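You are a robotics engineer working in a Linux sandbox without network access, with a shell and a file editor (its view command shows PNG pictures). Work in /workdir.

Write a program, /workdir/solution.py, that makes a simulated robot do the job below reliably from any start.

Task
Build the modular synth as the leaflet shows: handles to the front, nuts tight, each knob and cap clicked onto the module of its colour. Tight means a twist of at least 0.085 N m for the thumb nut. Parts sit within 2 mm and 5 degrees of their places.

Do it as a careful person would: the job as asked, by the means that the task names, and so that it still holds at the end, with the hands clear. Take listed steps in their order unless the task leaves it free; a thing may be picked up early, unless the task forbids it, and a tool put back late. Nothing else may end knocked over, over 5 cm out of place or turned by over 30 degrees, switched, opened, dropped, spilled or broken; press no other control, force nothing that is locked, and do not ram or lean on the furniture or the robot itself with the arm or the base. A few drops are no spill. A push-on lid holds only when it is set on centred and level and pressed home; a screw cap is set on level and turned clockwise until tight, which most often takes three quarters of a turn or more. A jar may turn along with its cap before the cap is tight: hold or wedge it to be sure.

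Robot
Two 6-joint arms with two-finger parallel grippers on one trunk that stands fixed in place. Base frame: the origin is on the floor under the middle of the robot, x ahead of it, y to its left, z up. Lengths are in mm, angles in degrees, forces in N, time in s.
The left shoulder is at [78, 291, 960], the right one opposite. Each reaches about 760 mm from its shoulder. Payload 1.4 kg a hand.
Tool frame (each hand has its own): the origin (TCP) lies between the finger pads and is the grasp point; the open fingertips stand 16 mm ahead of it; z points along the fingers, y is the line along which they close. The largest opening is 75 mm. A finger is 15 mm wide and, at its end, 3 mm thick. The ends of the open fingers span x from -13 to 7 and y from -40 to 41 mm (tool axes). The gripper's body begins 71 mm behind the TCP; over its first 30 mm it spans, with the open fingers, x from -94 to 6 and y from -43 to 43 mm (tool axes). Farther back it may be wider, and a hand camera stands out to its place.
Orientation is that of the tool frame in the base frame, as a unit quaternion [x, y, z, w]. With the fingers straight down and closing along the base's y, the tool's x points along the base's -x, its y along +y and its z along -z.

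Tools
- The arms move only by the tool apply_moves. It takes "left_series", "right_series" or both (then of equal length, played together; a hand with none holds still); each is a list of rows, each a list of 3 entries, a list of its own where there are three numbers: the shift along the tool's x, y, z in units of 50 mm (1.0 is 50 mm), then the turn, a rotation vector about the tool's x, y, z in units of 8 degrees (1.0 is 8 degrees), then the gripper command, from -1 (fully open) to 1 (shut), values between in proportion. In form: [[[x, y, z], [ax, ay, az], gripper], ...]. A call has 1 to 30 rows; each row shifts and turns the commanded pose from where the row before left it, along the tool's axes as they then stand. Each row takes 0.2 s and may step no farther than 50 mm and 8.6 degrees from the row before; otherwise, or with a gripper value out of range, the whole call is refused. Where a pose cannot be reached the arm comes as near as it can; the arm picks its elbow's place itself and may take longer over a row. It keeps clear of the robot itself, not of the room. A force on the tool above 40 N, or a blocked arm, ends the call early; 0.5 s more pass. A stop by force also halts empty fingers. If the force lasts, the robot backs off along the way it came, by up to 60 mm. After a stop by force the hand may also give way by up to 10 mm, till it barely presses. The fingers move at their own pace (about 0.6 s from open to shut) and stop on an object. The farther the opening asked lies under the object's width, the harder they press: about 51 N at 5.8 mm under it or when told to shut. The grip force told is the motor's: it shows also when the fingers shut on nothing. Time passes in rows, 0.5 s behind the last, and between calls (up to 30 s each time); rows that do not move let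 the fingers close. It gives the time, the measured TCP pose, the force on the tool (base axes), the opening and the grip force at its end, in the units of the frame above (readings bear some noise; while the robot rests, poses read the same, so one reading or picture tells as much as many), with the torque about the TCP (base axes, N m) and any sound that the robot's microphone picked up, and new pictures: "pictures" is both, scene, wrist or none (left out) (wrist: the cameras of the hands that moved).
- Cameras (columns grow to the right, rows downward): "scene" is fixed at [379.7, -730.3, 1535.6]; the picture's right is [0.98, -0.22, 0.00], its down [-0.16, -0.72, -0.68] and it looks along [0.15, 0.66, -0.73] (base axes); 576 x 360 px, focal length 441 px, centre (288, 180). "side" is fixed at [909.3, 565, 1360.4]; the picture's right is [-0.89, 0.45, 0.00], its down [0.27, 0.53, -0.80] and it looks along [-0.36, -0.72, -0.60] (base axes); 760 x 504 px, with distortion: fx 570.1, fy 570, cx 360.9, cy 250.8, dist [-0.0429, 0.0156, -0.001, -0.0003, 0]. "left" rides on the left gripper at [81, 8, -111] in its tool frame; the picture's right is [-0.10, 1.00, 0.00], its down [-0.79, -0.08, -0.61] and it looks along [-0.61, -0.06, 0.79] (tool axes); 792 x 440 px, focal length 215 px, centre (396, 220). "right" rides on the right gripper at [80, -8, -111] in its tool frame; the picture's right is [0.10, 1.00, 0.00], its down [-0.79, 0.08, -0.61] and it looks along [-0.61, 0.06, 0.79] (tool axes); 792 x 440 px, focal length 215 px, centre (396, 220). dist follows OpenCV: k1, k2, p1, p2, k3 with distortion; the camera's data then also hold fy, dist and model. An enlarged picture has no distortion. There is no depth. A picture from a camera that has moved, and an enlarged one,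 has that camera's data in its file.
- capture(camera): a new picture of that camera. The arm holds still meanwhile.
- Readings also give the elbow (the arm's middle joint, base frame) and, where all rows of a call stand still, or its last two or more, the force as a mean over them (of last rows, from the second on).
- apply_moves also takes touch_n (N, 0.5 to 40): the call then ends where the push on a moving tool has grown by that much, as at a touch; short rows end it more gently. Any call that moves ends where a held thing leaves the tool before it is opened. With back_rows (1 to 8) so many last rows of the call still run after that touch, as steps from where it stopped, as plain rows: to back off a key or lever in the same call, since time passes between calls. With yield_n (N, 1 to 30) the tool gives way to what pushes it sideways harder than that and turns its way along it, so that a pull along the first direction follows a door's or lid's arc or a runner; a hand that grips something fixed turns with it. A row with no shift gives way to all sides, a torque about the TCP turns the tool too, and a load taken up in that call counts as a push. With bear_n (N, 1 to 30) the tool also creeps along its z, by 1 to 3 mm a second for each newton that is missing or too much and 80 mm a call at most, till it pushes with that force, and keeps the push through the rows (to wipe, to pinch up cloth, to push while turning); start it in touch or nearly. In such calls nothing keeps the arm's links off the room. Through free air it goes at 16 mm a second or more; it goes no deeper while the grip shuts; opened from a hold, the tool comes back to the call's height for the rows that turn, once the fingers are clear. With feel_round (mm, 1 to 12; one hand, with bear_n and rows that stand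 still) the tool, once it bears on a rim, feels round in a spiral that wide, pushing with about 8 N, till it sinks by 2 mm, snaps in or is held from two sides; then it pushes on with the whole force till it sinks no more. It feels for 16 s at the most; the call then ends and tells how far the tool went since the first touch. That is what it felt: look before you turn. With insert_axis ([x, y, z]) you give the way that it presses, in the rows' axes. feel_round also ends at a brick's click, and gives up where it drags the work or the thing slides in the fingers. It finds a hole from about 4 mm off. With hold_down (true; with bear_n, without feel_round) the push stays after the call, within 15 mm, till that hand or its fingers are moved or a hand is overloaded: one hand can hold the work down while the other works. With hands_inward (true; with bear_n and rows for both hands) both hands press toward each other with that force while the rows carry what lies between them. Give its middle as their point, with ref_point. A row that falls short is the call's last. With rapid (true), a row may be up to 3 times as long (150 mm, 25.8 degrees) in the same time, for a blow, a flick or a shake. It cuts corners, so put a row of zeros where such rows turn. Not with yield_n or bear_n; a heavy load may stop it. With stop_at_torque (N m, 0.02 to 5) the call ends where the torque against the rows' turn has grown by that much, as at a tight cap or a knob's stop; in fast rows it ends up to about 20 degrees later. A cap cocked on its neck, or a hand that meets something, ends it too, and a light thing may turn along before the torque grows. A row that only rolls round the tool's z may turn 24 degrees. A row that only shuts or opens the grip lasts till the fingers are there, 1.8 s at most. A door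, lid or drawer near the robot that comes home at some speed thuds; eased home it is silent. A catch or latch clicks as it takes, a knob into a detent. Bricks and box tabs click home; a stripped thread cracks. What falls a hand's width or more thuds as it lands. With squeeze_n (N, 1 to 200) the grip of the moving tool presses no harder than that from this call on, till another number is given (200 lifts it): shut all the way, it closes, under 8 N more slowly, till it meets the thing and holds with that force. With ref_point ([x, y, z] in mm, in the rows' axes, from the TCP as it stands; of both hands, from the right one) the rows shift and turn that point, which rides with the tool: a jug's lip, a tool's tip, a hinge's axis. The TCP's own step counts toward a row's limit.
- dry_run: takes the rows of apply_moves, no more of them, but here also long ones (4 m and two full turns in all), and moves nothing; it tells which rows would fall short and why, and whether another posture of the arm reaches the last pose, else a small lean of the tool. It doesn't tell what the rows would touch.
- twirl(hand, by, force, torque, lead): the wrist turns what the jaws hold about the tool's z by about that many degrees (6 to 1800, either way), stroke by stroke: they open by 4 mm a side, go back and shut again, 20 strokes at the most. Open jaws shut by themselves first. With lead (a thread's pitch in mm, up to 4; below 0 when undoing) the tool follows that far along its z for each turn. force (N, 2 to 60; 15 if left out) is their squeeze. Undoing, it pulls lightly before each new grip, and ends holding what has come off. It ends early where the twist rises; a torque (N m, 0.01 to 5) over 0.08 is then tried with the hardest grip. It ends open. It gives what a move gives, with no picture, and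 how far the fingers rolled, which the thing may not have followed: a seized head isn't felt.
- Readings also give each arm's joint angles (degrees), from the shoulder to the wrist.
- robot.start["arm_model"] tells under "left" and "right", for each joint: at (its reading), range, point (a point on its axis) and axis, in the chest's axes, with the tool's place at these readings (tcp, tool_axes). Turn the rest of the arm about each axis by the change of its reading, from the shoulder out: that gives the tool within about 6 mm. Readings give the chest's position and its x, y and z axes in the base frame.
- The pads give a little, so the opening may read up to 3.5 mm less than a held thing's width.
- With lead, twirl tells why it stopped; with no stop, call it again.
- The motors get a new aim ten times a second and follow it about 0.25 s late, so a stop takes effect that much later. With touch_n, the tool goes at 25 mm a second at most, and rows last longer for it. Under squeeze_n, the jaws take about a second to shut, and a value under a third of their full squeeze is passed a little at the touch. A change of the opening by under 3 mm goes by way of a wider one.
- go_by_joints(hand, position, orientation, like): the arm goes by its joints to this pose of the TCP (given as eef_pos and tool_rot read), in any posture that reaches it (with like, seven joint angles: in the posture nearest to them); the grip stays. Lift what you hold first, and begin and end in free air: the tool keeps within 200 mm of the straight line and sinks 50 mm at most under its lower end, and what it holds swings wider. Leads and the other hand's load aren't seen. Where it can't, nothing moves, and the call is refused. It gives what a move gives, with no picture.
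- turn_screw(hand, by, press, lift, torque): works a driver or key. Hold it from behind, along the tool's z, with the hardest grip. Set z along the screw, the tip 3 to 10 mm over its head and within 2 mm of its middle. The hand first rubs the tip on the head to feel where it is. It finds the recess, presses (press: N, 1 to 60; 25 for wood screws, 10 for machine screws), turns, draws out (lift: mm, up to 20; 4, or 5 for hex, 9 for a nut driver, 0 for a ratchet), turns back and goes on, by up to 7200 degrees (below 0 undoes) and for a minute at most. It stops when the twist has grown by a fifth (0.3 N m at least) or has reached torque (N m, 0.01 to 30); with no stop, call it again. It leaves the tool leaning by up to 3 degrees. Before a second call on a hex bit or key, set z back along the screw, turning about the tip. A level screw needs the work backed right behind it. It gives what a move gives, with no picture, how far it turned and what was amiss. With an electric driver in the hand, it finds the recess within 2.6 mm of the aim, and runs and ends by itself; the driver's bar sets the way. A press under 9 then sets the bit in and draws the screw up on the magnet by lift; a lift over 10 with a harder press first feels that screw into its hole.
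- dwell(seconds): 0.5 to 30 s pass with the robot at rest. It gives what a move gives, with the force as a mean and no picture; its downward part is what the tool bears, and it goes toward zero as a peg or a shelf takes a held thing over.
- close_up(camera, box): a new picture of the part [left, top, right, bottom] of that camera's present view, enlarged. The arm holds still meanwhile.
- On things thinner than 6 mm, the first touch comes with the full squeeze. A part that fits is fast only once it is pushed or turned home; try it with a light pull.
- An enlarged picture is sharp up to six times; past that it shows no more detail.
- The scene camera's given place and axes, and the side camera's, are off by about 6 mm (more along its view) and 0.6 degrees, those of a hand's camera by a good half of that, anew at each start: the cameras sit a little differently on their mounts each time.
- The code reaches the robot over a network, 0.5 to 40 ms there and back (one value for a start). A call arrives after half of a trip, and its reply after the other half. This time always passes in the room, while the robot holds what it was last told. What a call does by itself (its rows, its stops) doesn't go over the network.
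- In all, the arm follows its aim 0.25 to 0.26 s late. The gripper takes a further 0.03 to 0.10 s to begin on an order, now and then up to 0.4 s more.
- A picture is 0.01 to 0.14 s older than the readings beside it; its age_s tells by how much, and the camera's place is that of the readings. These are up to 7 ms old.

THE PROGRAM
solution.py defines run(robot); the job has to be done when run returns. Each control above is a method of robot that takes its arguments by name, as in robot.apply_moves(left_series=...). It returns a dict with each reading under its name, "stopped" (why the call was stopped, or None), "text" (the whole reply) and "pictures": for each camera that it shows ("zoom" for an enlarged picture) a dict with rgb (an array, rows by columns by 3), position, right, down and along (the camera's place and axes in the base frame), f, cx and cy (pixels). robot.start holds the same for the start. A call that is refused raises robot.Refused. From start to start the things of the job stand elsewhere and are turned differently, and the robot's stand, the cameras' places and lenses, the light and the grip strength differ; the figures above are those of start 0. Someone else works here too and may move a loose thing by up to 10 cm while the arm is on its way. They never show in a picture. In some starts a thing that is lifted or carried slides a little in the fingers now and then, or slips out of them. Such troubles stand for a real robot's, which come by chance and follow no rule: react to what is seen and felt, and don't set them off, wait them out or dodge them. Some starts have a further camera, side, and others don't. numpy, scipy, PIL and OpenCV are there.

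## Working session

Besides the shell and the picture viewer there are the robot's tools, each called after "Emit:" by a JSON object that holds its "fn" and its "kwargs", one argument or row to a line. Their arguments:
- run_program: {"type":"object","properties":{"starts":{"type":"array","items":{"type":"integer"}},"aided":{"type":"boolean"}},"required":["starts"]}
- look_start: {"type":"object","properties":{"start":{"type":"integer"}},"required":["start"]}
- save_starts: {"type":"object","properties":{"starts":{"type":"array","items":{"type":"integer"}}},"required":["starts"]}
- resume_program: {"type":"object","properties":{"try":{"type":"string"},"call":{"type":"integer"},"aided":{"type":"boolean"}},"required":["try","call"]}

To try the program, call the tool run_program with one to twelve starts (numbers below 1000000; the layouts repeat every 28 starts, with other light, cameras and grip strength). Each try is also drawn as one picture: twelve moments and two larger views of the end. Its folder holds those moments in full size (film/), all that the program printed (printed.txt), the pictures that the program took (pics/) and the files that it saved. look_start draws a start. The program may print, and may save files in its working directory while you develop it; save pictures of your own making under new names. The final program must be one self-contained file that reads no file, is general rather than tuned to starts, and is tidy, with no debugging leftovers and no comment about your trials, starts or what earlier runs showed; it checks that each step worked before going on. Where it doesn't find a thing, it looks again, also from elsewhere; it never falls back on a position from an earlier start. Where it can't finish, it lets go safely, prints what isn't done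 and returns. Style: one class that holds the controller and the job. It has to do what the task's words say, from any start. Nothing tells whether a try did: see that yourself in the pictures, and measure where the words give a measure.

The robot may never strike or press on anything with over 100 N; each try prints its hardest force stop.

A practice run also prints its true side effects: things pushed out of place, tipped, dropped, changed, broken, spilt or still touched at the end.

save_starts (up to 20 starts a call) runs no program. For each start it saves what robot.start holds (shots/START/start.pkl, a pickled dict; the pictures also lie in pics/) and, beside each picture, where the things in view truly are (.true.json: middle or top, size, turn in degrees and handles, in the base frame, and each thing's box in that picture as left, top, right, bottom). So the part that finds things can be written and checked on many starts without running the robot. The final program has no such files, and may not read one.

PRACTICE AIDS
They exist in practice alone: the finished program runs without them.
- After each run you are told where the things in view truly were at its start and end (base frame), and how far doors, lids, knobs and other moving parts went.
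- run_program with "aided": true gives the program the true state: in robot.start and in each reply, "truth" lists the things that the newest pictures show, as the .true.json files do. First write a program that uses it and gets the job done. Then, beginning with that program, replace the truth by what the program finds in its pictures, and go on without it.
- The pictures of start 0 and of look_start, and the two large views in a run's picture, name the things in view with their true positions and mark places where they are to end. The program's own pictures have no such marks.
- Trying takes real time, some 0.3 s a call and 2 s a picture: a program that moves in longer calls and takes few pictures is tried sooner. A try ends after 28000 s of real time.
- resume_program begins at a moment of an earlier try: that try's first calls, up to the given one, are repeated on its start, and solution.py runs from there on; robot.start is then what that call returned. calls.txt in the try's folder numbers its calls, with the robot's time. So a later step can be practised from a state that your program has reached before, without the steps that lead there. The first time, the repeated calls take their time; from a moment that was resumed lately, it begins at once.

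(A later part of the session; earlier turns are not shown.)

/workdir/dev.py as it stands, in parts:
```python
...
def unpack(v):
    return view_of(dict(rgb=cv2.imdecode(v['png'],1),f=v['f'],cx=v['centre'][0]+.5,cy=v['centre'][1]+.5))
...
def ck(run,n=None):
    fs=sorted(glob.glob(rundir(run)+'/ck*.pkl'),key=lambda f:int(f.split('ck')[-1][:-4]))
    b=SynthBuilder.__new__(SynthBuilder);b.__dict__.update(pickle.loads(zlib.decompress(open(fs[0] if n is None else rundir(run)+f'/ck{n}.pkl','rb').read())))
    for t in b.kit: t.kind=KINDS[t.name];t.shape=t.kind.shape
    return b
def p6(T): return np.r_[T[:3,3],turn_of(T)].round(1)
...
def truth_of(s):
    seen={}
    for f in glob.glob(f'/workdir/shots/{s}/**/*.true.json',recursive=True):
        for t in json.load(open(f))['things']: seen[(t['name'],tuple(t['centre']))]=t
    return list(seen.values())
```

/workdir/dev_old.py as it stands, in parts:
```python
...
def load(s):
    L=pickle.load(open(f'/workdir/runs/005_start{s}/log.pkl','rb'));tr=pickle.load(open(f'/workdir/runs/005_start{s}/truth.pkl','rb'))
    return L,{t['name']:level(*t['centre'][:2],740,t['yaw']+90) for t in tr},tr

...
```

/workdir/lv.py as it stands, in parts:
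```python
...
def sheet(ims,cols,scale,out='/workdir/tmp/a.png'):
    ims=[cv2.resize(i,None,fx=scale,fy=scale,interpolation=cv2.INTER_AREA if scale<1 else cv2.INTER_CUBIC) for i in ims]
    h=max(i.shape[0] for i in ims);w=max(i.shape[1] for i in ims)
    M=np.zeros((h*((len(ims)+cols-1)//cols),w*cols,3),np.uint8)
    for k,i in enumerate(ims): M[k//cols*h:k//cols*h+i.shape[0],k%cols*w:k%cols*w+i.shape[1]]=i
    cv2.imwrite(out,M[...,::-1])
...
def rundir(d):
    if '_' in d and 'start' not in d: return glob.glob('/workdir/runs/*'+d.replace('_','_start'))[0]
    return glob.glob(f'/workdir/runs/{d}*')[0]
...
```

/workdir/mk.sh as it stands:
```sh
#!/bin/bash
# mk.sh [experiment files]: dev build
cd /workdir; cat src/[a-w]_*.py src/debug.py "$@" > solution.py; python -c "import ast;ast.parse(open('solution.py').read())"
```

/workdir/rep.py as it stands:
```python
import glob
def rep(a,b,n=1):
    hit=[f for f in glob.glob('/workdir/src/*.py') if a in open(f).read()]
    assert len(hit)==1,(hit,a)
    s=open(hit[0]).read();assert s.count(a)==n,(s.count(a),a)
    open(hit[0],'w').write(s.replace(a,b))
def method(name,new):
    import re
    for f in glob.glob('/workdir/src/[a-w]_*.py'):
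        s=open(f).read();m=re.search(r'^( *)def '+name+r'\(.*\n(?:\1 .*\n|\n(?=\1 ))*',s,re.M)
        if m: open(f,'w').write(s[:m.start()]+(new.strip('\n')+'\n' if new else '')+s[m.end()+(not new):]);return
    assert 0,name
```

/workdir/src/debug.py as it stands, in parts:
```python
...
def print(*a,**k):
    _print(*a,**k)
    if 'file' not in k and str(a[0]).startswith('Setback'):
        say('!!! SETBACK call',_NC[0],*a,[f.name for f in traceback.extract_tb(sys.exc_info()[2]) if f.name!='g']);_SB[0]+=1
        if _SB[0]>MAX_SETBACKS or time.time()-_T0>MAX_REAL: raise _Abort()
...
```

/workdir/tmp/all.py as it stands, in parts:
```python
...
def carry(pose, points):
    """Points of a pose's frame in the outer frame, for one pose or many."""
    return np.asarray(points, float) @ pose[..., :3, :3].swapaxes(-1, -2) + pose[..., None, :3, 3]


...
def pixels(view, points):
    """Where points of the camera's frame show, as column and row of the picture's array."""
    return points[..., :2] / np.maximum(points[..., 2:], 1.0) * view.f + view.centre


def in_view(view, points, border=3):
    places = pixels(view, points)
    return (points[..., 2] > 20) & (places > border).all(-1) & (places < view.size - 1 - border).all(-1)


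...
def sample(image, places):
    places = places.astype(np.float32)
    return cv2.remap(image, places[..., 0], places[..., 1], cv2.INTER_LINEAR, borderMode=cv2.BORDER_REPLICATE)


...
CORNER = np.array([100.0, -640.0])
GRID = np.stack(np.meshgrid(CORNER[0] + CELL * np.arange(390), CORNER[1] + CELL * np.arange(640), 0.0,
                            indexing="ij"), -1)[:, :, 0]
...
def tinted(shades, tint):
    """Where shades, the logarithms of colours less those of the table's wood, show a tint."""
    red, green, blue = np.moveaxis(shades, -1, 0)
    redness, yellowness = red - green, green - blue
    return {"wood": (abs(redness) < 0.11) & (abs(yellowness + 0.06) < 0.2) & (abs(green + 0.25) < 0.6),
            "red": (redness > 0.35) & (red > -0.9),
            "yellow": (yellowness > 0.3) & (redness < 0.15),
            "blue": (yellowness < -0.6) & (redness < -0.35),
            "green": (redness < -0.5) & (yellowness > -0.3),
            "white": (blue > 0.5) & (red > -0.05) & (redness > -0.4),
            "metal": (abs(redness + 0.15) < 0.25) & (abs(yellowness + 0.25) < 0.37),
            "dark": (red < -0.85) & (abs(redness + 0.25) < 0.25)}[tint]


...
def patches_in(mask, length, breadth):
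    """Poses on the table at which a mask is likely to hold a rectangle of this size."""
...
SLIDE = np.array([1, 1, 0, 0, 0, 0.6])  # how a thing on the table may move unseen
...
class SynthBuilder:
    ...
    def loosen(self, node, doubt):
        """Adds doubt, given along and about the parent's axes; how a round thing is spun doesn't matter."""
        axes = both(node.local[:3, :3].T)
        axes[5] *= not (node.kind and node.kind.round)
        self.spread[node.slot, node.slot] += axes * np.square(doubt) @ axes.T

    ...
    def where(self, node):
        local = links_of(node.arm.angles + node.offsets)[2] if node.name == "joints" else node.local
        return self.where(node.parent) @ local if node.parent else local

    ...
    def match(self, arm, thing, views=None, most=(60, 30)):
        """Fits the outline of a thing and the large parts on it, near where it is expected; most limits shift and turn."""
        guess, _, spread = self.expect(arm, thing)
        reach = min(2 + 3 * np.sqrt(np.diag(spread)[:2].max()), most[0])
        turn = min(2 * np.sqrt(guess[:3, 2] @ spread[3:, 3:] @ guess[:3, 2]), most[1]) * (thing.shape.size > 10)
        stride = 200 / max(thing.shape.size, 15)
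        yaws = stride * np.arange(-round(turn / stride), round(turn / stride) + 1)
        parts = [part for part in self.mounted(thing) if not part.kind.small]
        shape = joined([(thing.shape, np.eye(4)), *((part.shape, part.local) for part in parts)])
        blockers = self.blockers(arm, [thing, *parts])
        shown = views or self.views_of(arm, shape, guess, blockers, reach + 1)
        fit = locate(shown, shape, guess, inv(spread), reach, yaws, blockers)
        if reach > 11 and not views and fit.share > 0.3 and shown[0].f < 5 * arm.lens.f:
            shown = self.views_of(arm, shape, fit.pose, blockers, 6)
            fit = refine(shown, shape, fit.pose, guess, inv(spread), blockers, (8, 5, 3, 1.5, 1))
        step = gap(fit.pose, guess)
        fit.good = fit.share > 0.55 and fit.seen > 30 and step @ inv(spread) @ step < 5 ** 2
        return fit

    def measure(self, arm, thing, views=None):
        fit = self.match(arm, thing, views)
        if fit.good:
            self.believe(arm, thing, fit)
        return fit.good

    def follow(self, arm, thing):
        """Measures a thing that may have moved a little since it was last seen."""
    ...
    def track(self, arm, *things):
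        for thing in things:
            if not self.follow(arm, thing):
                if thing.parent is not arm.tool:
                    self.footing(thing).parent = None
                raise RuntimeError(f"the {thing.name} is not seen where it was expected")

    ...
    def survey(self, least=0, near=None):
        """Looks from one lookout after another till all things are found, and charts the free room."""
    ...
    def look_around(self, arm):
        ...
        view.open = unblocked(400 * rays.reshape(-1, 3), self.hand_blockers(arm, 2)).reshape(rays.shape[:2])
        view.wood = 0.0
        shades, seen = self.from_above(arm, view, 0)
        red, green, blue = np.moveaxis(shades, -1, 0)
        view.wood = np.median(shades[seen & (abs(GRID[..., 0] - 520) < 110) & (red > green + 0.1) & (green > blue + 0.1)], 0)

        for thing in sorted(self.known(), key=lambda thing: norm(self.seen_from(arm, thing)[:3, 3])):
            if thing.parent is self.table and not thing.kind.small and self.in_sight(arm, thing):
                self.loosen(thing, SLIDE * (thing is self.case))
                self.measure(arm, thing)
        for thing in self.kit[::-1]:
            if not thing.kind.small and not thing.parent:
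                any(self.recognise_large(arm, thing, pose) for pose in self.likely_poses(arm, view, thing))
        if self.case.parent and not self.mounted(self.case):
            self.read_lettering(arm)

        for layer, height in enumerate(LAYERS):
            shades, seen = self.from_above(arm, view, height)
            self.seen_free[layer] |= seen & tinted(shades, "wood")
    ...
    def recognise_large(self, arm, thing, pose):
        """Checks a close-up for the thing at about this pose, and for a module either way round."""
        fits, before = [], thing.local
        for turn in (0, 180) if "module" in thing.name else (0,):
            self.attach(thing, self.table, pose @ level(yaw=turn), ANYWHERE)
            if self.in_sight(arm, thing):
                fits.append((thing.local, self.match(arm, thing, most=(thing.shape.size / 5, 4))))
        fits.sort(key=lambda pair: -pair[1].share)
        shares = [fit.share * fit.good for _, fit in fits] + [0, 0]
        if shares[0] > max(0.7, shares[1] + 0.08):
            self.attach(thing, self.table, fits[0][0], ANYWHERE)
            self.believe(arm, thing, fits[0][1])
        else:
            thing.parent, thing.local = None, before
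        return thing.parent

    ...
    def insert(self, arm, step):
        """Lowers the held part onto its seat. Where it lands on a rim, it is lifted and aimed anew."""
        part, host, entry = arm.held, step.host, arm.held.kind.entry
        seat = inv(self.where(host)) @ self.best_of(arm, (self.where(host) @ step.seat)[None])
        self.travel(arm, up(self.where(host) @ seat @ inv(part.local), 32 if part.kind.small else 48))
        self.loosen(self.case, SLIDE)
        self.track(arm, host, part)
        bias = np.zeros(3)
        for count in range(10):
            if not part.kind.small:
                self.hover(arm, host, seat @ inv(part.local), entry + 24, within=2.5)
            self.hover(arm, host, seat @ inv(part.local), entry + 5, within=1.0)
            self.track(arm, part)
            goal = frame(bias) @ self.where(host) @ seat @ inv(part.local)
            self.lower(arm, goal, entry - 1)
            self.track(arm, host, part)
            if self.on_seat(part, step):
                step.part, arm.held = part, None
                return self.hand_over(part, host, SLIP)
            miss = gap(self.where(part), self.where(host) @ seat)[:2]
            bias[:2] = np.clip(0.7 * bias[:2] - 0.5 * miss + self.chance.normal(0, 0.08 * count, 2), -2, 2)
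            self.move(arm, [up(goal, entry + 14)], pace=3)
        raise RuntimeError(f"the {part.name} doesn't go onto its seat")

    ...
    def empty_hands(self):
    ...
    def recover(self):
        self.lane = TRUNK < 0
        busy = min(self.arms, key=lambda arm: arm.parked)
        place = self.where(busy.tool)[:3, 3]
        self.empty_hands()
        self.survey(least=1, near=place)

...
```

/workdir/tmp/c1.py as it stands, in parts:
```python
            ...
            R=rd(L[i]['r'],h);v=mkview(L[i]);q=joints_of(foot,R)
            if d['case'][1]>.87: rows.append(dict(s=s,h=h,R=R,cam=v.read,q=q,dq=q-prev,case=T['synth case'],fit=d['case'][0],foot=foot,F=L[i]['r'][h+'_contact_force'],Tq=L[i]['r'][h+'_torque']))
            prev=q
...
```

View /workdir/tmp/a.png

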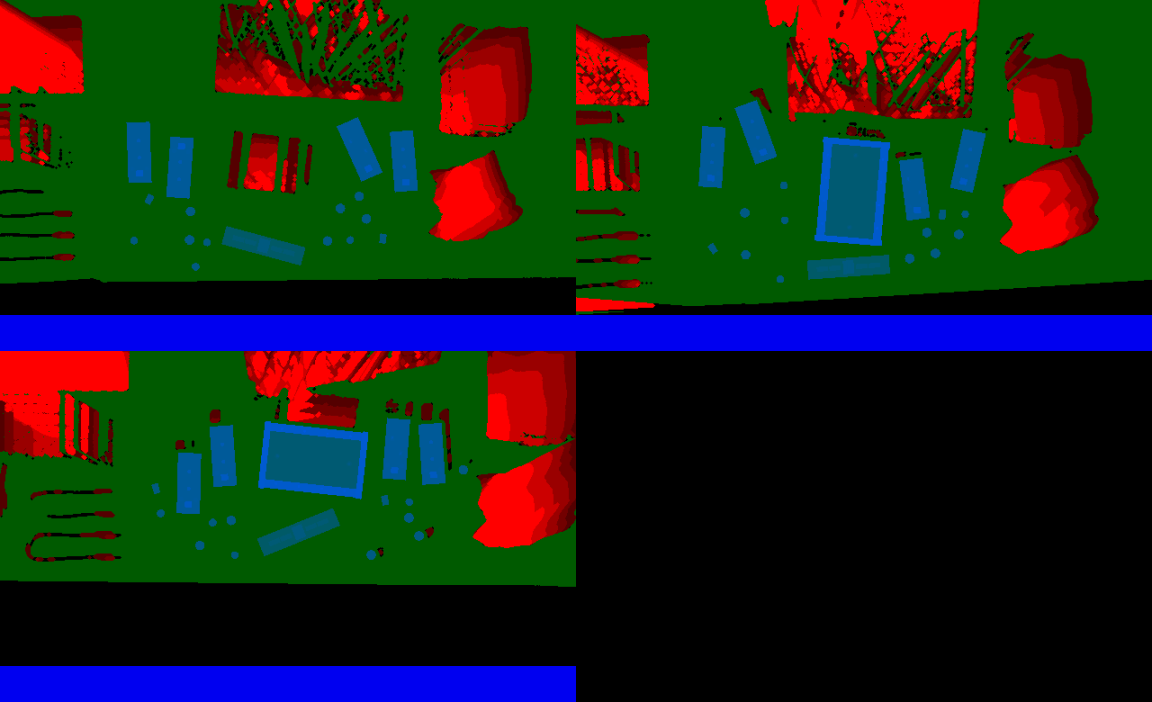

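```bash
cd /workdir && python lv.py 021_start30 2 0.7 6 43 82 98 && cp tmp/a.png tmp/b.png && python lv.py 021_start39 2 0.7 79 80.0 && python -c "
import cv2,numpy as np
cv2.imwrite('/workdir/tmp/a.png',np.vstack([cv2.imread('/workdir/tmp/b.png'),cv2.imread('/workdir/tmp/a.png')]))"
```

```text
(no output)
```

View /workdir/tmp/a.png

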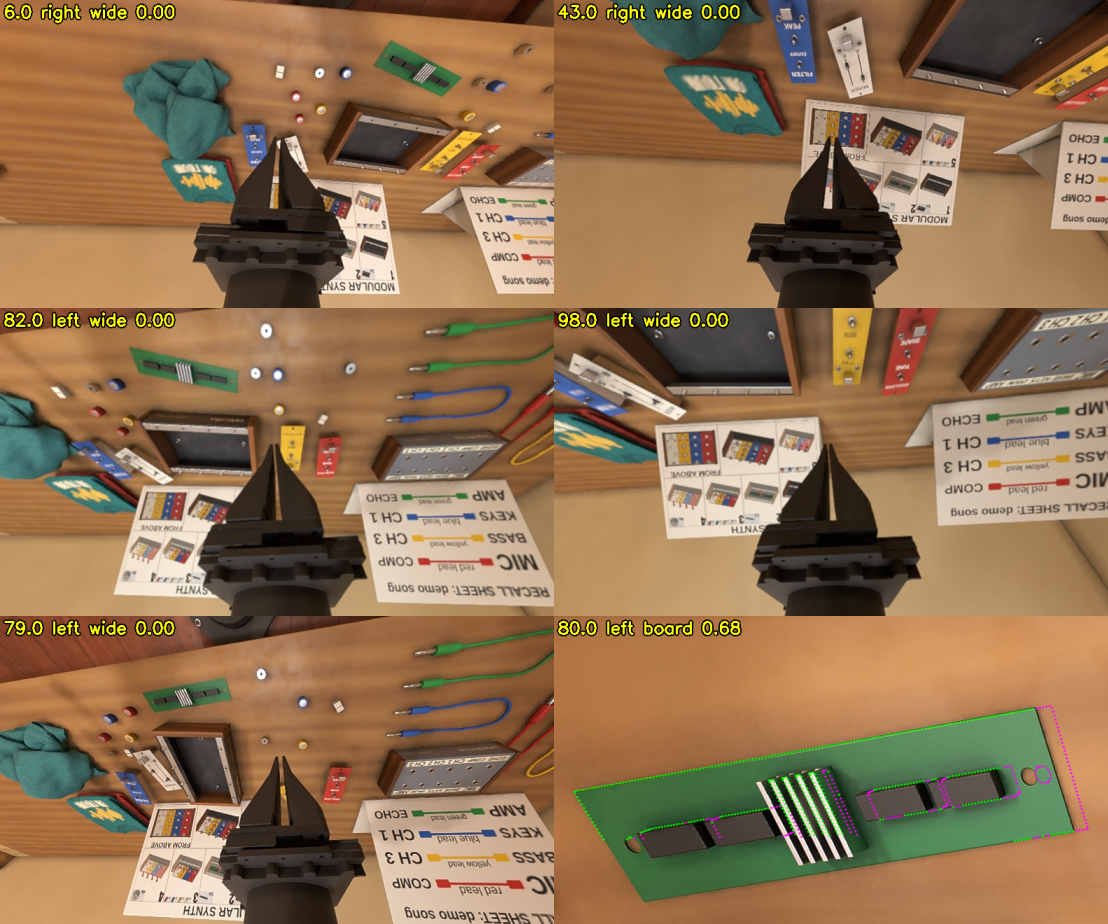

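```bash
cd /workdir && cat > tmp/q.py <<'E'
exec(open('dev.py').read())
truth={'021_start30':(475,42),'021_start39':(486,12),'021_start28':(627,-70),'020_start0':(627,-70),'020_start3':(565,35),'020_start2':(475,42),'019_start11':(486,12)}
for s in (1,5): truth[f'019_start{s}']=[t['centre'][:2] for t in truth_of(s) if t['name']=='synth case'][0]
ims=[]
def variants(sh):
    r,g,bl=np.moveaxis(sh,-1,0);rd=r-g;ye=g-bl
    return [tinted(sh,'dark'),(r<-0.55)&(abs(rd+.1)<.4),(r<-0.5)&(abs(rd+.2)<.3),((r+ye<-0.7)&(abs(rd+.2)<.3))]
for run,xy in truth.items():
    n=0
    f=open(f'runs/{run}/log.pkl','rb')
    while n<4:
        try:e=pickle.load(f)
        except Exception:break
        if e['name']!='wide':continue
        n+=1;v=unpack(e['views'][0]);op=np.unpackbits(e['open'])[:440*792].reshape(440,792).astype(np.float32)
        def fa(h):
            P=carry(inv(e['cam']),GRID+[0,0,e['table']+h]);pl=pixels(v,P);return np.log(sample(v.rgb,pl).astype(np.float32)+12),in_view(v,P)&(sample(op,pl)>.99)
        sh,seen=fa(0);r,g,bl=np.moveaxis(sh,-1,0);wood=np.median(sh[seen&(abs(GRID[...,0]-520)<110)&(r>g+.1)&(g>bl+.1)],0)
        sh,seen=fa(52);out=[]
        i,j=((np.array(xy)-CORNER)/2).astype(int);sl=np.s_[i-75:i+75,j-80:j+80]
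        if seen[i-35:i+35,j-50:j+50].mean()<.7: continue
        ms=variants(sh-wood)
        for m in ms:
            ps=patches_in(np.where(seen,m,.4),110,205);d=[round(norm(p[:2,3]-xy)) for p in ps];out.append(d)
        print(run,n,out)
        ims.append(np.vstack([((np.exp(sh[sl])-12)*seen[sl][...,None]).clip(0,255).astype(np.uint8),np.dstack([m[sl]*255 for m in (ms[0],ms[1],ms[3])]).astype(np.uint8)]))
sheet(ims,8,.9)
E
python tmp/q.py
```

```text
021_start30 1 [[], [17, 45, 66], [17, 32, 52], [17, 32, 52]]
021_start30 2 [[], [4, 36, 42], [12, 45, 50], [12, 43, 50]]
021_start30 3 [[], [19, 33, 22], [19, 33, 22], [17, 33, 24]]
021_start30 4 [[], [5, 28, 23], [5, 27, 25], [5, 27, 22]]
021_start39 1 [[10, 29, 32], [16, 13, 37], [10, 26, 22], [10, 26, 22]]
021_start39 2 [[], [30, 8, 18], [33, 11, 54], [33, 9, 56]]
021_start39 3 [[], [14, 20, 32], [13, 24, 45], [13, 24, 45]]
021_start39 4 [[], [36, 16, 46], [40, 3, 36], [40, 18, 6]]
021_start28 2 [[17, 30, 29], [17, 31, 25], [17, 27, 46], [17, 27, 46]]
021_start28 3 [[39, 30, 57], [55, 41, 76], [36, 52, 68], [36, 52, 69]]
021_start28 4 [[], [19, 14, 52], [19, 59, 14], [19, 39, 60]]
020_start0 1 [[], [36, 68, 21], [43, 25, 64], [29, 49, 70]]
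020_start0 3 [[30, 43, 21], [30, 48, 68], [30, 23, 48], [30, 24, 48]]
020_start3 1 [[], [5, 42, 64], [11, 46, 68], [11, 36, 58]]
020_start3 3 [[], [23, 43, 15], [30, 51, 15], [34, 16, 55]]
020_start2 1 [[65, 33, 16], [47, 14, 69], [25, 51, 73], [25, 51, 73]]
020_start2 3 [[], [15, 36, 16], [15, 44, 16], [17, 36, 58]]
019_start11 1 [[7, 28, 37], [18, 39, 10], [11, 16, 31], [11, 16, 31]]
019_start11 3 [[], [16, 13, 36], [14, 14, 35], [15, 11, 36]]
019_start1 1 [[18, 8, 30], [17, 38, 59], [15, 15, 35], [16, 15, 35]]
019_start1 4 [[761, 776, 746], [18, 32, 12], [18, 11, 32], [18, 11, 30]]
019_start5 2 [[583, 588, 595], [8, 33, 583], [6, 16, 584], [6, 16, 584]]
019_start5 3 [[10, 19, 31], [11, 32, 54], [11, 32, 33], [9, 30, 15]]
```

View /workdir/tmp/a.png

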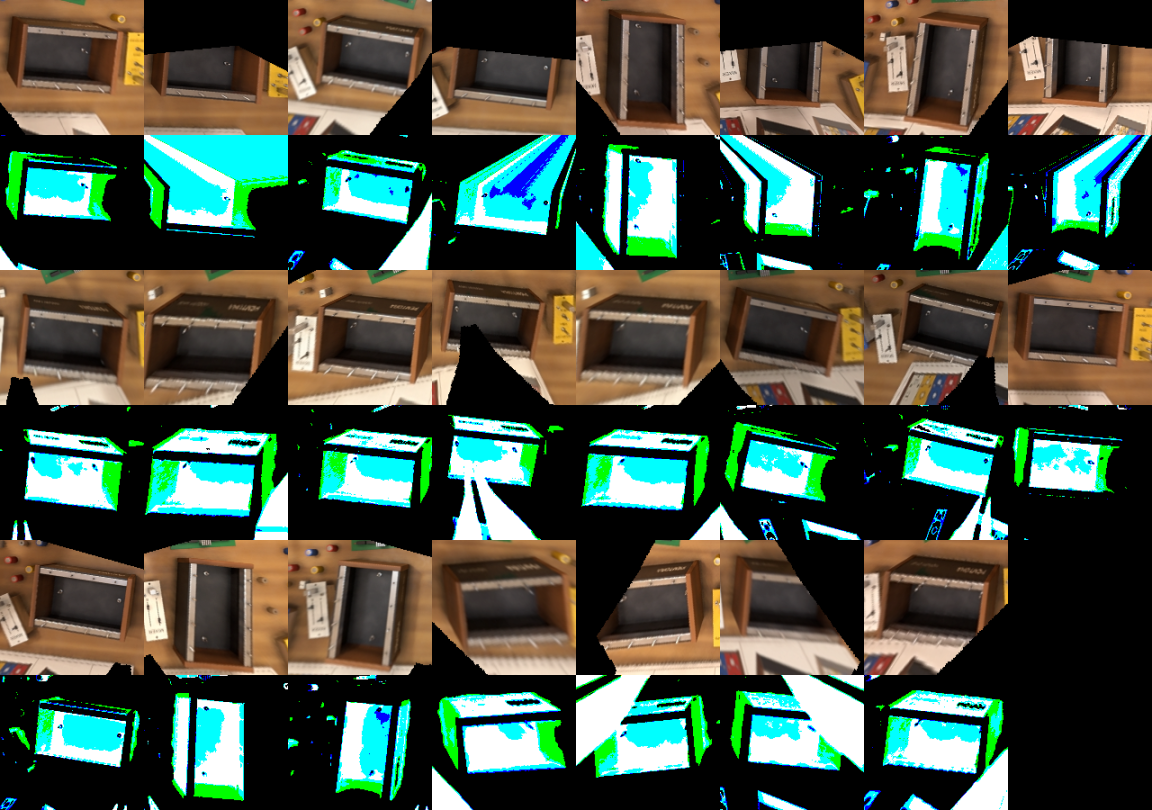

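```bash
cd /workdir && python - <<'E'
from rep import *
rep('''"dark": (red < -0.85) & (abs(redness + 0.25) < 0.25)}''','''"dark": (red < -0.5) & (abs(redness + 0.12) < 0.42)}''')
rep('''        fit.good = fit.share > 0.55 and fit.seen > 30 and''','''        fit.good = fit.share > min(0.5 + 0.02 * reach, 0.77) and fit.seen > 30 and''')
rep('''shares[0] > max(0.7, shares[1] + 0.08)''','''shares[0] > shares[1] + 0.08''')
rep('''shares = [fit.share * fit.good for _, fit in fits] + [0, 0]
        if shares''','''shares = [fit.share for _, fit in fits] + [0]
        if fits and fits[0][1].good and shares''')
rep('''                self.loosen(thing, SLIDE * (thing is self.case))
                self.measure(arm, thing)
''','''                if not self.follow(arm, thing):
                    thing.parent = None
''')
rep('''        self.empty_hands()
        self.survey(least=1''','''        self.loosen(busy.base, [2, 2, 2, 0.1, 0.1, 0.1])
        self.loosen(busy.joints, np.full(6, 0.3))
        self.empty_hands()
        self.survey(least=1''')
rep('for count in range(10):','for count in range(8):')
E
./mk.sh
```

```text
(no output)
```

Emit:
{"fn": "run_program", "kwargs": {
  "starts": [30,3,28]
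}}

```text
start 30: the program ran to its end; ended at 521 s after 570 calls; force stops 2, the hardest at 45 N; side effects: sy envelope is still touched; picture: runs/022_start30/film.png
truly, at the start (base frame, mm): synth case middle [475.0, 42.0, 770.0], turned -97.0 degrees; power board middle [326.0, 52.0, 747.0], turned -106.0 degrees; oscillator module middle [535.0, 327.0, 763.0], turned -89.0 degrees; filter module middle [510.0, -260.0, 763.0], turned -86.0 degrees; envelope module middle [501.0, 237.0, 763.0], turned 85.0 degrees; mixer module middle [537.0, -162.0, 763.0], turned -66.0 degrees; thumb nut middle [336.0, -140.0, 747.0], turned 125.0 degrees; thumb nut middle [339.0, 339.0, 747.0], turned 122.0 degrees; thumb nut middle [334.0, 178.0, 747.0], turned 95.0 degrees; thumb nut middle [280.0, 204.0, 747.0], turned 122.0 degrees; knob middle [382.0, -177.0, 748.0], turned -108.0 degrees; knob middle [433.0, -161.0, 748.0], turned -62.0 degrees; knob middle [334.0, -90.0, 748.0], turned -74.0 degrees; knob middle [340.0, 216.0, 748.0], turned 128.0 degrees; knob middle [403.0, 214.0, 748.0], turned -110.0 degrees; knob middle [406.0, -119.0, 748.0], turned -69.0 degrees
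truly, at the end (base frame, mm): synth case middle [412.0, 41.0, 770.0], turned -89.0 degrees; power board middle [413.0, 42.0, 758.0], turned -89.0 degrees; oscillator module middle [410.0, 118.0, 790.0], turned -89.0 degrees; filter module middle [413.0, 66.0, 790.0], turned -89.0 degrees; envelope module middle [410.0, 15.0, 837.0], turned -89.0 degrees; mixer module middle [537.0, -162.0, 763.0], turned -66.0 degrees; thumb nut middle [336.0, -140.0, 747.0], turned 125.0 degrees; thumb nut middle [339.0, 339.0, 747.0], turned 122.0 degrees; thumb nut middle [334.0, 178.0, 747.0], turned 95.0 degrees; thumb nut middle [280.0, 204.0, 747.0], turned 122.0 degrees; knob middle [382.0, -177.0, 748.0], turned -108.0 degrees; knob middle [433.0, -161.0, 748.0], turned -62.0 degrees; knob middle [334.0, -90.0, 748.0], turned -74.0 degrees; knob middle [340.0, 216.0, 748.0], turned 128.0 degrees; knob middle [403.0, 214.0, 748.0], turned -110.0 degrees; knob middle [406.0, -119.0, 748.0], turned -69.0 degrees
Setback: the case is not seen where it was expected.
Setback: the left arm was stopped: stopped in row 11 (left hand): the force on the tool passed its limit at 43 N (the readings are from after the stop); the commanded pose is now the measured one.
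Setback: the left arm was stopped: stopped in row 5 (left hand): the force on the tool passed its limit at 45 N (the readings are from after the stop); the commanded pose is now the measured one.
Setback: the case is not seen where it was expected.
Setback: the case is not seen where it was expected.

start 3: the program ran to its end; ended at 849 s after 1112 calls; force stops 1, the hardest at 40 N; side effects: sy nut2 is still touched; picture: runs/022_start3/film.png
truly, at the start (base frame, mm): synth case middle [571.0, 35.0, 770.0], turned -103.0 degrees; power board middle [431.0, 9.0, 747.0], turned -85.0 degrees; oscillator module middle [544.0, 304.0, 763.0], turned -89.0 degrees; filter module middle [585.0, -243.0, 763.0], turned -74.0 degrees; envelope module middle [592.0, 222.0, 763.0], turned -87.0 degrees; mixer module middle [614.0, -152.0, 763.0], turned -87.0 degrees; thumb nut middle [377.0, -30.0, 747.0], turned 80.0 degrees; thumb nut middle [357.0, 286.0, 747.0], turned -55.0 degrees; thumb nut middle [491.0, 240.0, 747.0], turned -104.0 degrees; thumb nut middle [363.0, 136.0, 747.0], turned 107.0 degrees; knob middle [459.0, -180.0, 748.0], turned -99.0 degrees; knob middle [448.0, -275.0, 748.0], turned 156.0 degrees; knob middle [329.0, -199.0, 748.0], turned -96.0 degrees; knob middle [335.0, 203.0, 748.0], turned -106.0 degrees; knob middle [475.0, 203.0, 748.0], turned -103.0 degrees; knob middle [474.0, -128.0, 748.0], turned -69.0 degrees
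truly, at the end (base frame, mm): synth case middle [412.0, 11.0, 770.0], turned -106.0 degrees; power board middle [412.0, 11.0, 758.0], turned -106.0 degrees; oscillator module middle [433.0, 85.0, 790.0], turned -106.0 degrees; filter module middle [420.0, 35.0, 790.0], turned -106.0 degrees; envelope module middle [406.0, -14.0, 790.0], turned -106.0 degrees; mixer module middle [392.0, -62.0, 790.0], turned -106.0 degrees; thumb nut middle [514.0, -150.0, 747.0], turned 53.0 degrees; thumb nut middle [445.0, 207.0, 747.0], turned -104.0 degrees; thumb nut middle [493.0, 67.0, 819.0], turned -106.0 degrees; thumb nut middle [492.0, 67.0, 805.0], turned 29.0 degrees; knob middle [459.0, -180.0, 748.0], turned -99.0 degrees; knob middle [448.0, -275.0, 748.0], turned 156.0 degrees; knob middle [329.0, -199.0, 748.0], turned -96.0 degrees; knob middle [335.0, 203.0, 748.0], turned -106.0 degrees; knob middle [475.0, 203.0, 748.0], turned -103.0 degrees; knob middle [474.0, -128.0, 748.0], turned -69.0 degrees
Setback: the case is not seen where it was expected.
Setback: the case is not seen where it was expected.
Setback: the left arm was stopped: stopped in row 11 (left hand): the force on the tool passed its limit at 40 N (the readings are from after the stop); the commanded pose is now the measured one.
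Setback: the nut is not seen where it was expected.
Setback: the nut doesn't go onto its seat.

start 28: the program ran to its end; ended at 884 s after 1156 calls; force stops 0; side effects: sy nut1 is still touched; picture: runs/022_start28/film.png
truly, at the start (base frame, mm): synth case middle [627.0, -70.0, 770.0], turned -96.0 degrees; power board middle [467.0, -40.0, 747.0], turned 113.0 degrees; oscillator module middle [572.0, 205.0, 763.0], turned -91.0 degrees; filter module middle [642.0, -333.0, 763.0], turned -86.0 degrees; envelope module middle [633.0, 130.0, 763.0], turned -85.0 degrees; mixer module middle [653.0, -254.0, 763.0], turned -94.0 degrees; thumb nut middle [535.0, -284.0, 747.0], turned -139.0 degrees; thumb nut middle [505.0, 266.0, 747.0], turned -160.0 degrees; thumb nut middle [414.0, 101.0, 747.0], turned -101.0 degrees; thumb nut middle [485.0, 151.0, 747.0], turned 93.0 degrees; knob middle [417.0, -201.0, 748.0], turned -65.0 degrees; knob middle [608.0, -403.0, 748.0], turned -103.0 degrees; knob middle [460.0, -307.0, 748.0], turned -117.0 degrees; knob middle [434.0, 179.0, 748.0], turned -80.0 degrees; knob middle [491.0, 110.0, 748.0], turned -62.0 degrees; knob middle [499.0, -284.0, 748.0], turned -94.0 degrees
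truly, at the end (base frame, mm): synth case middle [444.0, -55.0, 770.0], turned -101.0 degrees; power board middle [444.0, -54.0, 758.0], turned 79.0 degrees; oscillator module middle [459.0, 20.0, 790.0], turned -101.0 degrees; filter module middle [450.0, -29.0, 790.0], turned -101.0 degrees; envelope module middle [439.0, -80.0, 790.0], turned -101.0 degrees; mixer module middle [429.0, -129.0, 790.0], turned -101.0 degrees; thumb nut middle [535.0, -284.0, 747.0], turned -139.0 degrees; thumb nut middle [519.0, 9.0, 819.0], turned 151.0 degrees; thumb nut middle [519.0, 8.0, 805.0], turned -159.0 degrees; thumb nut middle [485.0, 151.0, 747.0], turned 93.0 degrees; knob middle [417.0, -201.0, 748.0], turned -65.0 degrees; knob middle [608.0, -403.0, 748.0], turned -103.0 degrees; knob middle [460.0, -307.0, 748.0], turned -117.0 degrees; knob middle [434.0, 179.0, 748.0], turned -80.0 degrees; knob middle [491.0, 110.0, 748.0], turned -62.0 degrees; knob middle [499.0, -284.0, 748.0], turned -94.0 degrees
Setback: the case is not seen where it was expected.
Setback: the nut doesn't go onto its seat.
Setback: the nut doesn't go onto its seat.
Setback: the nut doesn't go onto its seat.
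Setback: the nut doesn't go onto its seat.
```

```bash
cd /workdir; cat > ov.sh <<'E'
#!/bin/bash
# ov.sh RUN : overview without matches
grep -v "   #\|  front\|in hand\|CHECKPOINT" runs/*${1/_/_start}/o.txt | sed 's/SURVEY.*MISSING/SURVEY MISSING/; s/ (the readings.*measured one//; s/   */ /g' | cut -c1-${2:-150}
E
chmod +x ov.sh; ./ov.sh 022_30 230; grep -B4 SETBACK runs/022_start30/o.txt | grep "#" | cut -c1-110
```

```text
70 SURVEY MISSING [] z 740.1
70 === CASE
70 PLAN CASE 14.9 [481.1 43.6 739.9 -0. -0. -7.1] -> [398. 40. 739.9 -0. -0. -7.1] ('left', '[-32. 109. 53.] h-0 l12')
70 PLAN board [332. 54.] 6.3 right [331. 54. 761.] h74 l12 rest [ 376. -244. 740.1 0. 0. 120. ]
95 grasped board r [331. 52. 759.] h74 l12 F [-2.5, -4.5, 2.3] Tz -0.1 w 26.8 elb 85.0
106 lowered -2.0 [-0.1 -0.2] r [ 375. -245. 758.] h30 l12 F [-2.5, -1.5, 14.4] Tz 0.0 w 26.8 elb 124.0
128 grasped case l [462. 155. 790.] h-7 l12 F [-8.7, 3.1, 2.3] Tz -0.1 w 12.3 elb 88.0
140 === MOUNT board [0. 0.]
140 PLAN board [ 376. -244.] 0.2 right [ 375. -245. 760.] h30 l12 rest None
156 grasped board r [ 373. -246. 760.] h30 l12 F [-0.2, 0.0, 2.5] Tz 0.05 w 27.0 elb 124.0
174 lowered -0.2 [-0.5 -0.4] r [416. 39. 779.] h91 l14 F [4.2, 4.3, 5.6] Tz 0.01 w 26.8 elb 66.0
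174 misfit [0.8 0.2]
180 misfit [0.7 0.6]
180 misfit [0.7 0.6]
180 === MOUNT red module [ 0. 76.5]
180 PLAN red module [539. 329.] 0.1 left [491. 328. 787.] h2 l12 rest None
197 grasped red module l [490. 328. 785.] h2 l12 F [3.2, 0.3, 3.5] Tz -0.1 w 13.3 elb 86.0
214 lowered 1.6 [-1.5 0.5] l [366. 119. 812.] h1 l12 F [-0.9, -0.1, 11.0] Tz 0.06 w 13.3 elb 108.0
214 misfit [1. 2.3]
220 misfit [1.2 2.9]
220 misfit [1.2 2.9]
220 === MOUNT blue module [ 0. 25.5]
220 PLAN blue module [ 516. -259.] 0.1 right [ 468. -263. 787.] h4 l12 rest None
237 grasped blue module r [ 469. -263. 786.] h4 l12 F [1.3, 0.4, 3.9] Tz 0.0 w 13.6 elb 95.0
255 lowered 0.5 [-1.1 -0.3] r [370. 66. 813.] h1 l12 F [2.9, 4.6, 11.1] Tz -0.02 w 13.6 elb 64.0
255 misfit [0.8 2. ]
261 misfit [1. 2.4]
261 misfit [1. 2.4]
261 === MOUNT yellow module [ 0. -25.5]
261 PLAN yellow module [504. 239.] 0.5 left [551. 237. 787.] h86 l-8 rest None
282 grasped yellow module l [554. 235. 785.] h85 l-8 F [-2.8, 0.2, 2.3] Tz -0.04 w 11.2 elb 51.0
293 !!! SETBACK call 363 Setback: the case is not seen where it was expected. ['attempt', 'mount', 'insert', 'track']
302 STOPPED stopped in row 11 (left hand): the force on the tool passed its limit at 43 N
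302 !!! SETBACK call 365 Setback: the left arm was stopped: stopped in row 11 (left hand): the force on the tool passed its limit at 43 N. ['attempt', 'recover', 'empty_hands', 'set_down', 'travel', 'cross', 'move', 'send', 'insis
307 STOPPED stopped in row 5 (left hand): the force on the tool passed its limit at 45 N
307 !!! SETBACK call 367 Setback: the left arm was stopped: stopped in row 5 (left hand): the force on the tool passed its limit at 45 N. ['attempt', 'recover', 'empty_hands', 'set_down', 'travel', 'cross', 'move', 'send', 'insist
318 lowered 2.2 [-6.1 0.7] l [383. 310. 783.] h0 l-27 F [-2.8, 0.2, 7.0] Tz -0.02 w 11.3 elb 69.0
372 SURVEY MISSING [] z 738.6
372 === MOUNT yellow module [ 0. -25.5]
372 PLAN yellow module [381. 357.] 0.1 left [380. 310. 786.] h0 l12 rest None
389 grasped yellow module l [379. 309. 787.] h-0 l12 F [-2.1, -0.5, 0.3] Tz -0.04 w 11.3 elb 121.0
395 !!! SETBACK call 447 Setback: the case is not seen where it was expected. ['attempt', 'mount', 'insert', 'track']
409 lowered -0.8 [ 2. -0.6] l [519. 155. 784.] h-15 l31 F [-6.2, 0.7, 4.6] Tz 0.02 w 11.3 elb 97.0
500 SURVEY MISSING [] z 738.7
500 === MOUNT yellow module [ 0. -25.5]
500 PLAN yellow module [535. 200.] 0.1 left [522. 155. 786.] h-15 l12 rest None
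512 grasped yellow module l [523. 155. 787.] h-15 l12 F [1.4, 0.2, 3.0] Tz -0.07 w 11.2 elb 63.0
518 !!! SETBACK call 570 Setback: the case is not seen where it was expected. ['attempt', 'mount', 'insert', 'track']
518 ABORT
518 END calls 570 real 930
283   #166 l yellow module  sh 0.95 n 525 sur 0.8 d [ 1.4 -0.3  0.2 -0.   0.1  0. ]
293   #167 l case BAD sh 0.62 n 1586 sur 2.3 d [ 1.4  1.6  1.  -0.1  0.5 -0.4]
293   #168 l case BAD sh 0.64 n 1621 sur 1.9 d [ 1.9  1.   1.8 -0.1  0.5 -0.4]
293   #169 l case BAD sh 0.64 n 1621 sur 1.3 d [ 2.   0.9  1.9 -0.2  0.5 -0.4]
391   #200 l yellow module  sh 0.79 n 433 sur 0.4 d [-0.1  0.3  0.   0.2  0.3  0.1]
395   #201 l case BAD sh 0.53 n 1326 sur 2.1 d [ 1.3  0.  -1.2 -0.4  0.4 -0.3]
395   #202 l case BAD sh 0.57 n 1411 sur 1.7 d [ 1.3  0.  -0.6 -0.5  0.4 -0.2]
395   #203 l case BAD sh 0.68 n 1681 sur 0.5 d [ 0.4  1.   0.9  0.2 -0.  -0.1]
514   #262 l yellow module  sh 0.84 n 453 sur 0.3 d [ 0.1  0.5  0.1  0.1 -0.   0.1]
518   #263 l case BAD sh 0.56 n 1405 sur 2.8 d [ 2.5  0.5 -1.3 -0.5  0.5 -0. ]
518   #264 l case BAD sh 0.68 n 1733 sur 0.8 d [1.5 1.5 0.3 0.1 0.1 0.1]
518   #265 l case BAD sh 0.69 n 1730 sur 0.5 d [1.5 1.4 0.6 0.1 0.1 0.1]
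```

```bash
cd /workdir && ./ov.sh 022_28 130 | grep -v "^[0-9]* grasped" | head -75; tail -1 runs/022_start28/o.txt;  tail -1 runs/022_start3/o.txt; python lv.py 022_start30 2 0.75 167.0 167.1 201.0 201.1
```

```text
61 SURVEY MISSING [] z 736.1
61 === CASE
61 PLAN CASE 24.1 [636.5 -63. 736. -0.1 0. -5.7] -> [454. -40. 736. -0.1 0. -5.7] ('right', '[ -33. -109. 53.] h-0 l24')
61 PLAN board [476. -32.] 6.2 right [475. -32. 760.] h22 l12 rest [ 424. -316. 736.1 0. 0. 0. ]
94 lowered -1.7 [-1. 0.] r [ 420. -316. 759.] h-0 l13 F [-0.7, 0.2, 10.0] Tz 0.01 w 20.6 elb 112.0
128 === MOUNT board [0. 0.]
128 PLAN board [ 422. -315.] 0.1 right [ 422. -315. 758.] h0 l12 rest None
155 lowered 5.8 [0.1 0.3] r [451. -45. 776.] h-11 l12 F [-0.4, -0.2, 7.9] Tz -0.21 w 20.7 elb 75.0
155 misfit [1.8 7.5]
167 lowered -0.3 [0.4 0.6] r [451. -44. 770.] h-11 l12 F [-5.9, -4.8, 8.1] Tz 0.12 w 20.7 elb 74.0
167 misfit [0.7 0.6]
172 misfit [0.5 0.6]
172 misfit [0.5 0.6]
172 === MOUNT red module [ 0. 76.5]
172 PLAN red module [583. 214.] 0.1 left [535. 214. 782.] h-1 l12 rest None
204 lowered 0.6 [-0.7 -0.4] l [421. 38. 808.] h-11 l12 F [-3.8, 3.1, 6.6] Tz 0.1 w 13.5 elb 84.0
204 misfit [0.4 1.5]
210 misfit [0.4 1.2]
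210 misfit [0.4 1.2]
210 === MOUNT blue module [ 0. 25.5]
210 PLAN blue module [ 653. -325.] 1.6 right [ 604. -329. 782.] h4 l20 rest None
246 lowered 1.0 [-0.5 0.3] r [410. -11. 810.] h-11 l20 F [0.3, 0.7, 8.9] Tz -0.1 w 13.3 elb 85.0
246 misfit [0.8 3.5]
263 lowered -0.1 [-0.3 -0.3] r [410. -12. 809.] h-12 l23 F [-2.4, 0.1, 11.2] Tz 0.0 w 13.3 elb 88.0
263 misfit [0.9 1.6]
269 misfit [0.9 1.1]
269 misfit [0.9 1.1]
269 === MOUNT yellow module [ 0. -25.5]
269 PLAN yellow module [644. 138.] 1.2 left [595. 134. 781.] h5 l20 rest None
309 lowered 0.0 [-0.4 0.2] l [403. -62. 817.] h-11 l20 F [1.2, -3.0, 9.5] Tz 0.01 w 13.1 elb 72.0
309 misfit [0.6 1.2]
314 misfit [0.7 1.2]
314 misfit [0.7 1.2]
314 === MOUNT white module [ 0. -76.5]
314 PLAN white module [ 663. -246.] 2.0 right [ 613. -242. 781.] h-4 l24 rest None
358 lowered 0.6 [-0.2 -0.4] r [ 391. -111. 806.] h-11 l24 F [-2.5, -1.3, 9.3] Tz 0.07 w 13.5 elb 114.0
358 misfit [0.4 1.7]
364 misfit [0.7 1.2]
364 misfit [0.7 1.2]
364 === MOUNT nut [61.25 76.5 ]
364 PLAN nut [514. 276.] 0.9 left [513. 276. 753.] h0 l20 rest None
364 PLAN nut [495. 160.] 0.9 left [493. 160. 753.] h-15 l20 rest None
364 PLAN nut [423. 110.] 0.9 left [422. 111. 753.] h-30 l20 rest None
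364 PLAN nut [ 545. -276.] 2.6 right [ 542. -276. 753.] h0 l28 rest None
403 lowered 4.0 [-0.5 0.5] l [527. 20. 812.] h-41 l20 F [5.3, -1.9, 9.2] Tz -0.02 w 13.5 elb 56.0
403 misfit [0.6 5. ]
412 !!! SETBACK call 491 Setback: the case is not seen where it was expected. ['attempt', 'mount', 'inspect', 'track']
438 SURVEY MISSING [] z 733.9
438 === MOUNT nut [61.25 76.5 ]
438 PLAN nut [514. 276.] 0.9 left [512. 276. 753.] h0 l20 rest None
438 PLAN nut [495. 160.] 0.9 left [493. 160. 753.] h-15 l20 rest None
438 PLAN nut [527. 17.] 0.9 left [525. 18. 812.] h-26 l20 rest None
438 PLAN nut [ 545. -276.] 2.6 right [ 542. -276. 753.] h0 l28 rest None
471 lowered 16.6 [-3.2 1.5] l [525. 22. 824.] h-41 l20 F [-7.4, 5.1, 18.1] Tz -0.05 w 14.0 elb 55.0
471 misfit [ 2.8 18.1]
484 lowered 17.4 [-1.8 1.9] l [527. 21. 825.] h-41 l20 F [-0.6, 1.0, 17.6] Tz -0.05 w 13.8 elb 55.0
484 misfit [ 1. 18.4]
490 lowered 17.3 [-1.4 0.5] l [528. 20. 825.] h-41 l21 F [-3.1, 3.2, 17.0] Tz -0.01 w 13.8 elb 55.0
490 misfit [ 0.4 18.5]
504 lowered 17.4 [-1.2 -0.3] l [528. 20. 825.] h-41 l21 F [-7.4, 5.3, 15.7] Tz 0.03 w 13.7 elb 55.0
504 misfit [ 1.6 18.6]
517 lowered 16.8 [0.6 0.2] l [529. 21. 824.] h-41 l21 F [-4.6, 4.2, 19.2] Tz 0.02 w 13.8 elb 56.0
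517 misfit [ 2.1 18.3]
530 lowered 16.9 [1.7 0.4] l [529. 20. 824.] h-41 l22 F [-1.5, 2.0, 20.2] Tz 0.02 w 13.8 elb 58.0
530 misfit [ 2.4 18.4]
537 lowered 17.3 [0.7 0.1] l [528. 19. 825.] h-42 l22 F [-0.2, 2.4, 21.5] Tz -0.06 w 13.8 elb 58.0
537 misfit [ 0.7 18.5]
543 lowered 17.8 [ 1. -1.] l [527. 19. 825.] h-41 l22 F [-1.9, 1.4, 21.3] Tz 0.05 w 13.8 elb 59.0
543 misfit [ 1.4 18.7]
545 !!! SETBACK call 666 Setback: the nut doesn't go onto its seat. ['attempt', 'mount', 'insert']
552 lowered 0.6 [-2.7 0.6] l [540. 189. 755.] h-15 l21 F [0.1, 0.8, 7.0] Tz 0.0 w 13.8 elb 88.0
560 SURVEY MISSING [] z 734.9
560 === MOUNT nut [61.25 76.5 ]
560 PLAN nut [541. 189.] 0.9 left [539. 189. 754.] h-15 l20 rest None
560 PLAN nut [495. 160.] 0.9 left [493. 160. 754.] h-15 l20 rest None
884 END calls 1156 real 1909
849 END calls 1112 real 1661
```

View /workdir/tmp/a.png

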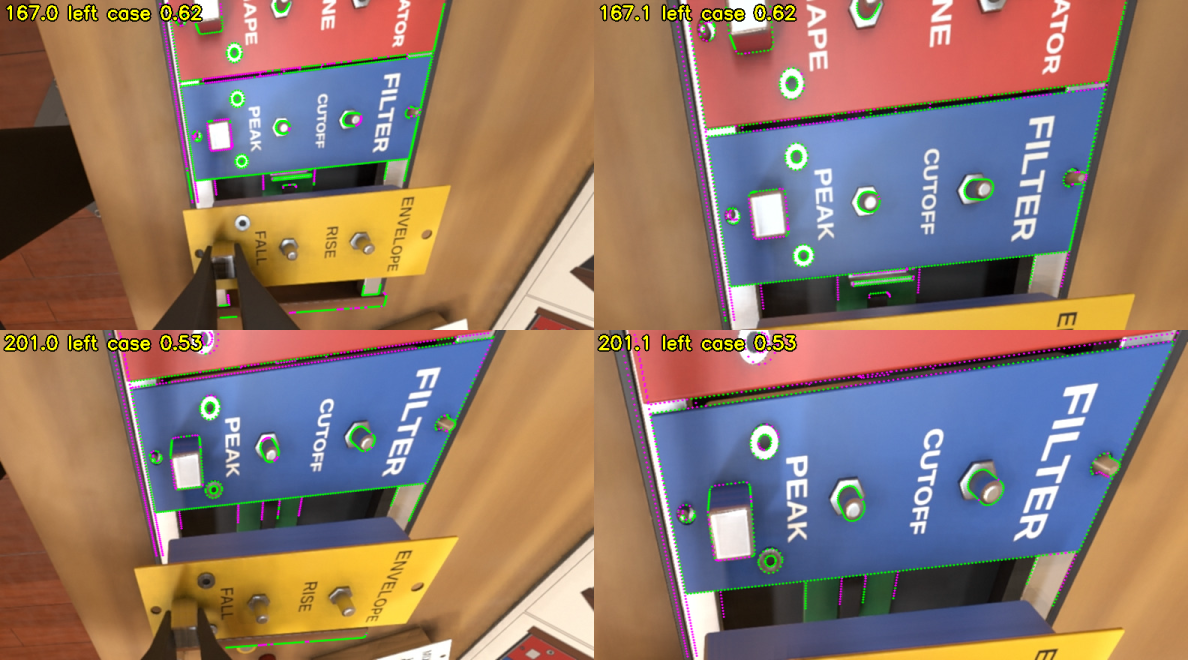

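```bash
cd /workdir && grep -B3 "misfit" runs/022_start30/o.txt | grep -A3 "^2[12]" | head -14 | cut -c1-120; python - <<'E'
exec(open('dev.py').read())
for r in ('022_30','022_28','022_3'):
    n=sorted(int(f.split('ck')[-1][:-4]) for f in glob.glob(rundir(r)+'/ck*.pkl'))[-1];b=ck(r,n)
    print(r,p6(b.case.local))
    for s in b.steps:
        if s.part: print(s.name,p6(inv(s.seat)@s.part.local))
E
python lv.py 022_start30 2 0.75 $(grep -B2 "misfit" runs/022_start30/o.txt | grep "^220" | grep -o "#[0-9]*" | tr -d '#')
```

```text
214 lowered 1.6 [-1.5  0.5] l [366. 119. 812.] h1 l12 F [-0.9, -0.1, 11.0] Tz 0.06 w 13.3 elb 108.0
214   #146 l case  sh 0.80 n 3211 sur 1.4 d [-0.8  0.4 -1.   0.   0.1  0. ]
214   #147 l red module  sh 0.86 n 298 sur 0.5 d [ 0.1  0.1 -0.2  0.2  0.   0. ]
214    misfit [1.  2.3]
220   #148 l case  sh 0.87 n 3592 sur 2.4 d [ 1.1 -1.3  0.4 -0.4 -0.4 -0.1]
220   #149 l red module  sh 0.93 n 442 sur 0.7 d [-0.2  0.2  0.8  0.1 -0.2  0. ]
220    misfit [1.2 2.9]
220    misfit [1.2 2.9]
--
255 lowered 0.5 [-1.1 -0.3] r [370.  66. 813.] h1 l12 F [2.9, 4.6, 11.1] Tz -0.02 w 13.6 elb 64.0
255   #159 r case  sh 0.78 n 2634 sur 2.0 d [-0.  -0.  -1.7 -0.1 -0.2  0.1]
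022_30 [416.9  42.7  -0.   -0.1  -0.    1. ]
board [ 0.6  0.2  0.1  0.3 -0.1  0.1]
red module [-0.8  0.6  2.7  0.3 -0.1  0.2]
blue module [-0.8 -0.2  2.3 -0.  -0.   0.3]
022_28 [454.  -43.4  -0.   -0.    0.  -11.7]
board [ 0.2  0.4  0.6  0.   1.  -0.1]
red module [-0.2 -0.4  1.1 -0.   0.1  0. ]
blue module [-0.7  0.5  1.1 -0.   0.  -0.1]
yellow module [-0.4 -0.5  1.2 -0.2  0.1  0.1]
white module [ 0.6  0.3  0.8 -0.2  0.3 -0.1]
022_3 [420.6  14.2  -0.    0.   -0.  -16.1]
board [ 0.2  0.7 -0.1  0.5 -0.   0.2]
red module [-0.1  0.3  1.6  0.  -0.2  0.1]
blue module [ 0.2 -0.1  1.   0.5  0.  -0.5]
yellow module [-0.7  0.2  1.   0.5  0.5 -0. ]
white module [ 1.4  0.4  0.6  0.   0.  -0.1]
```

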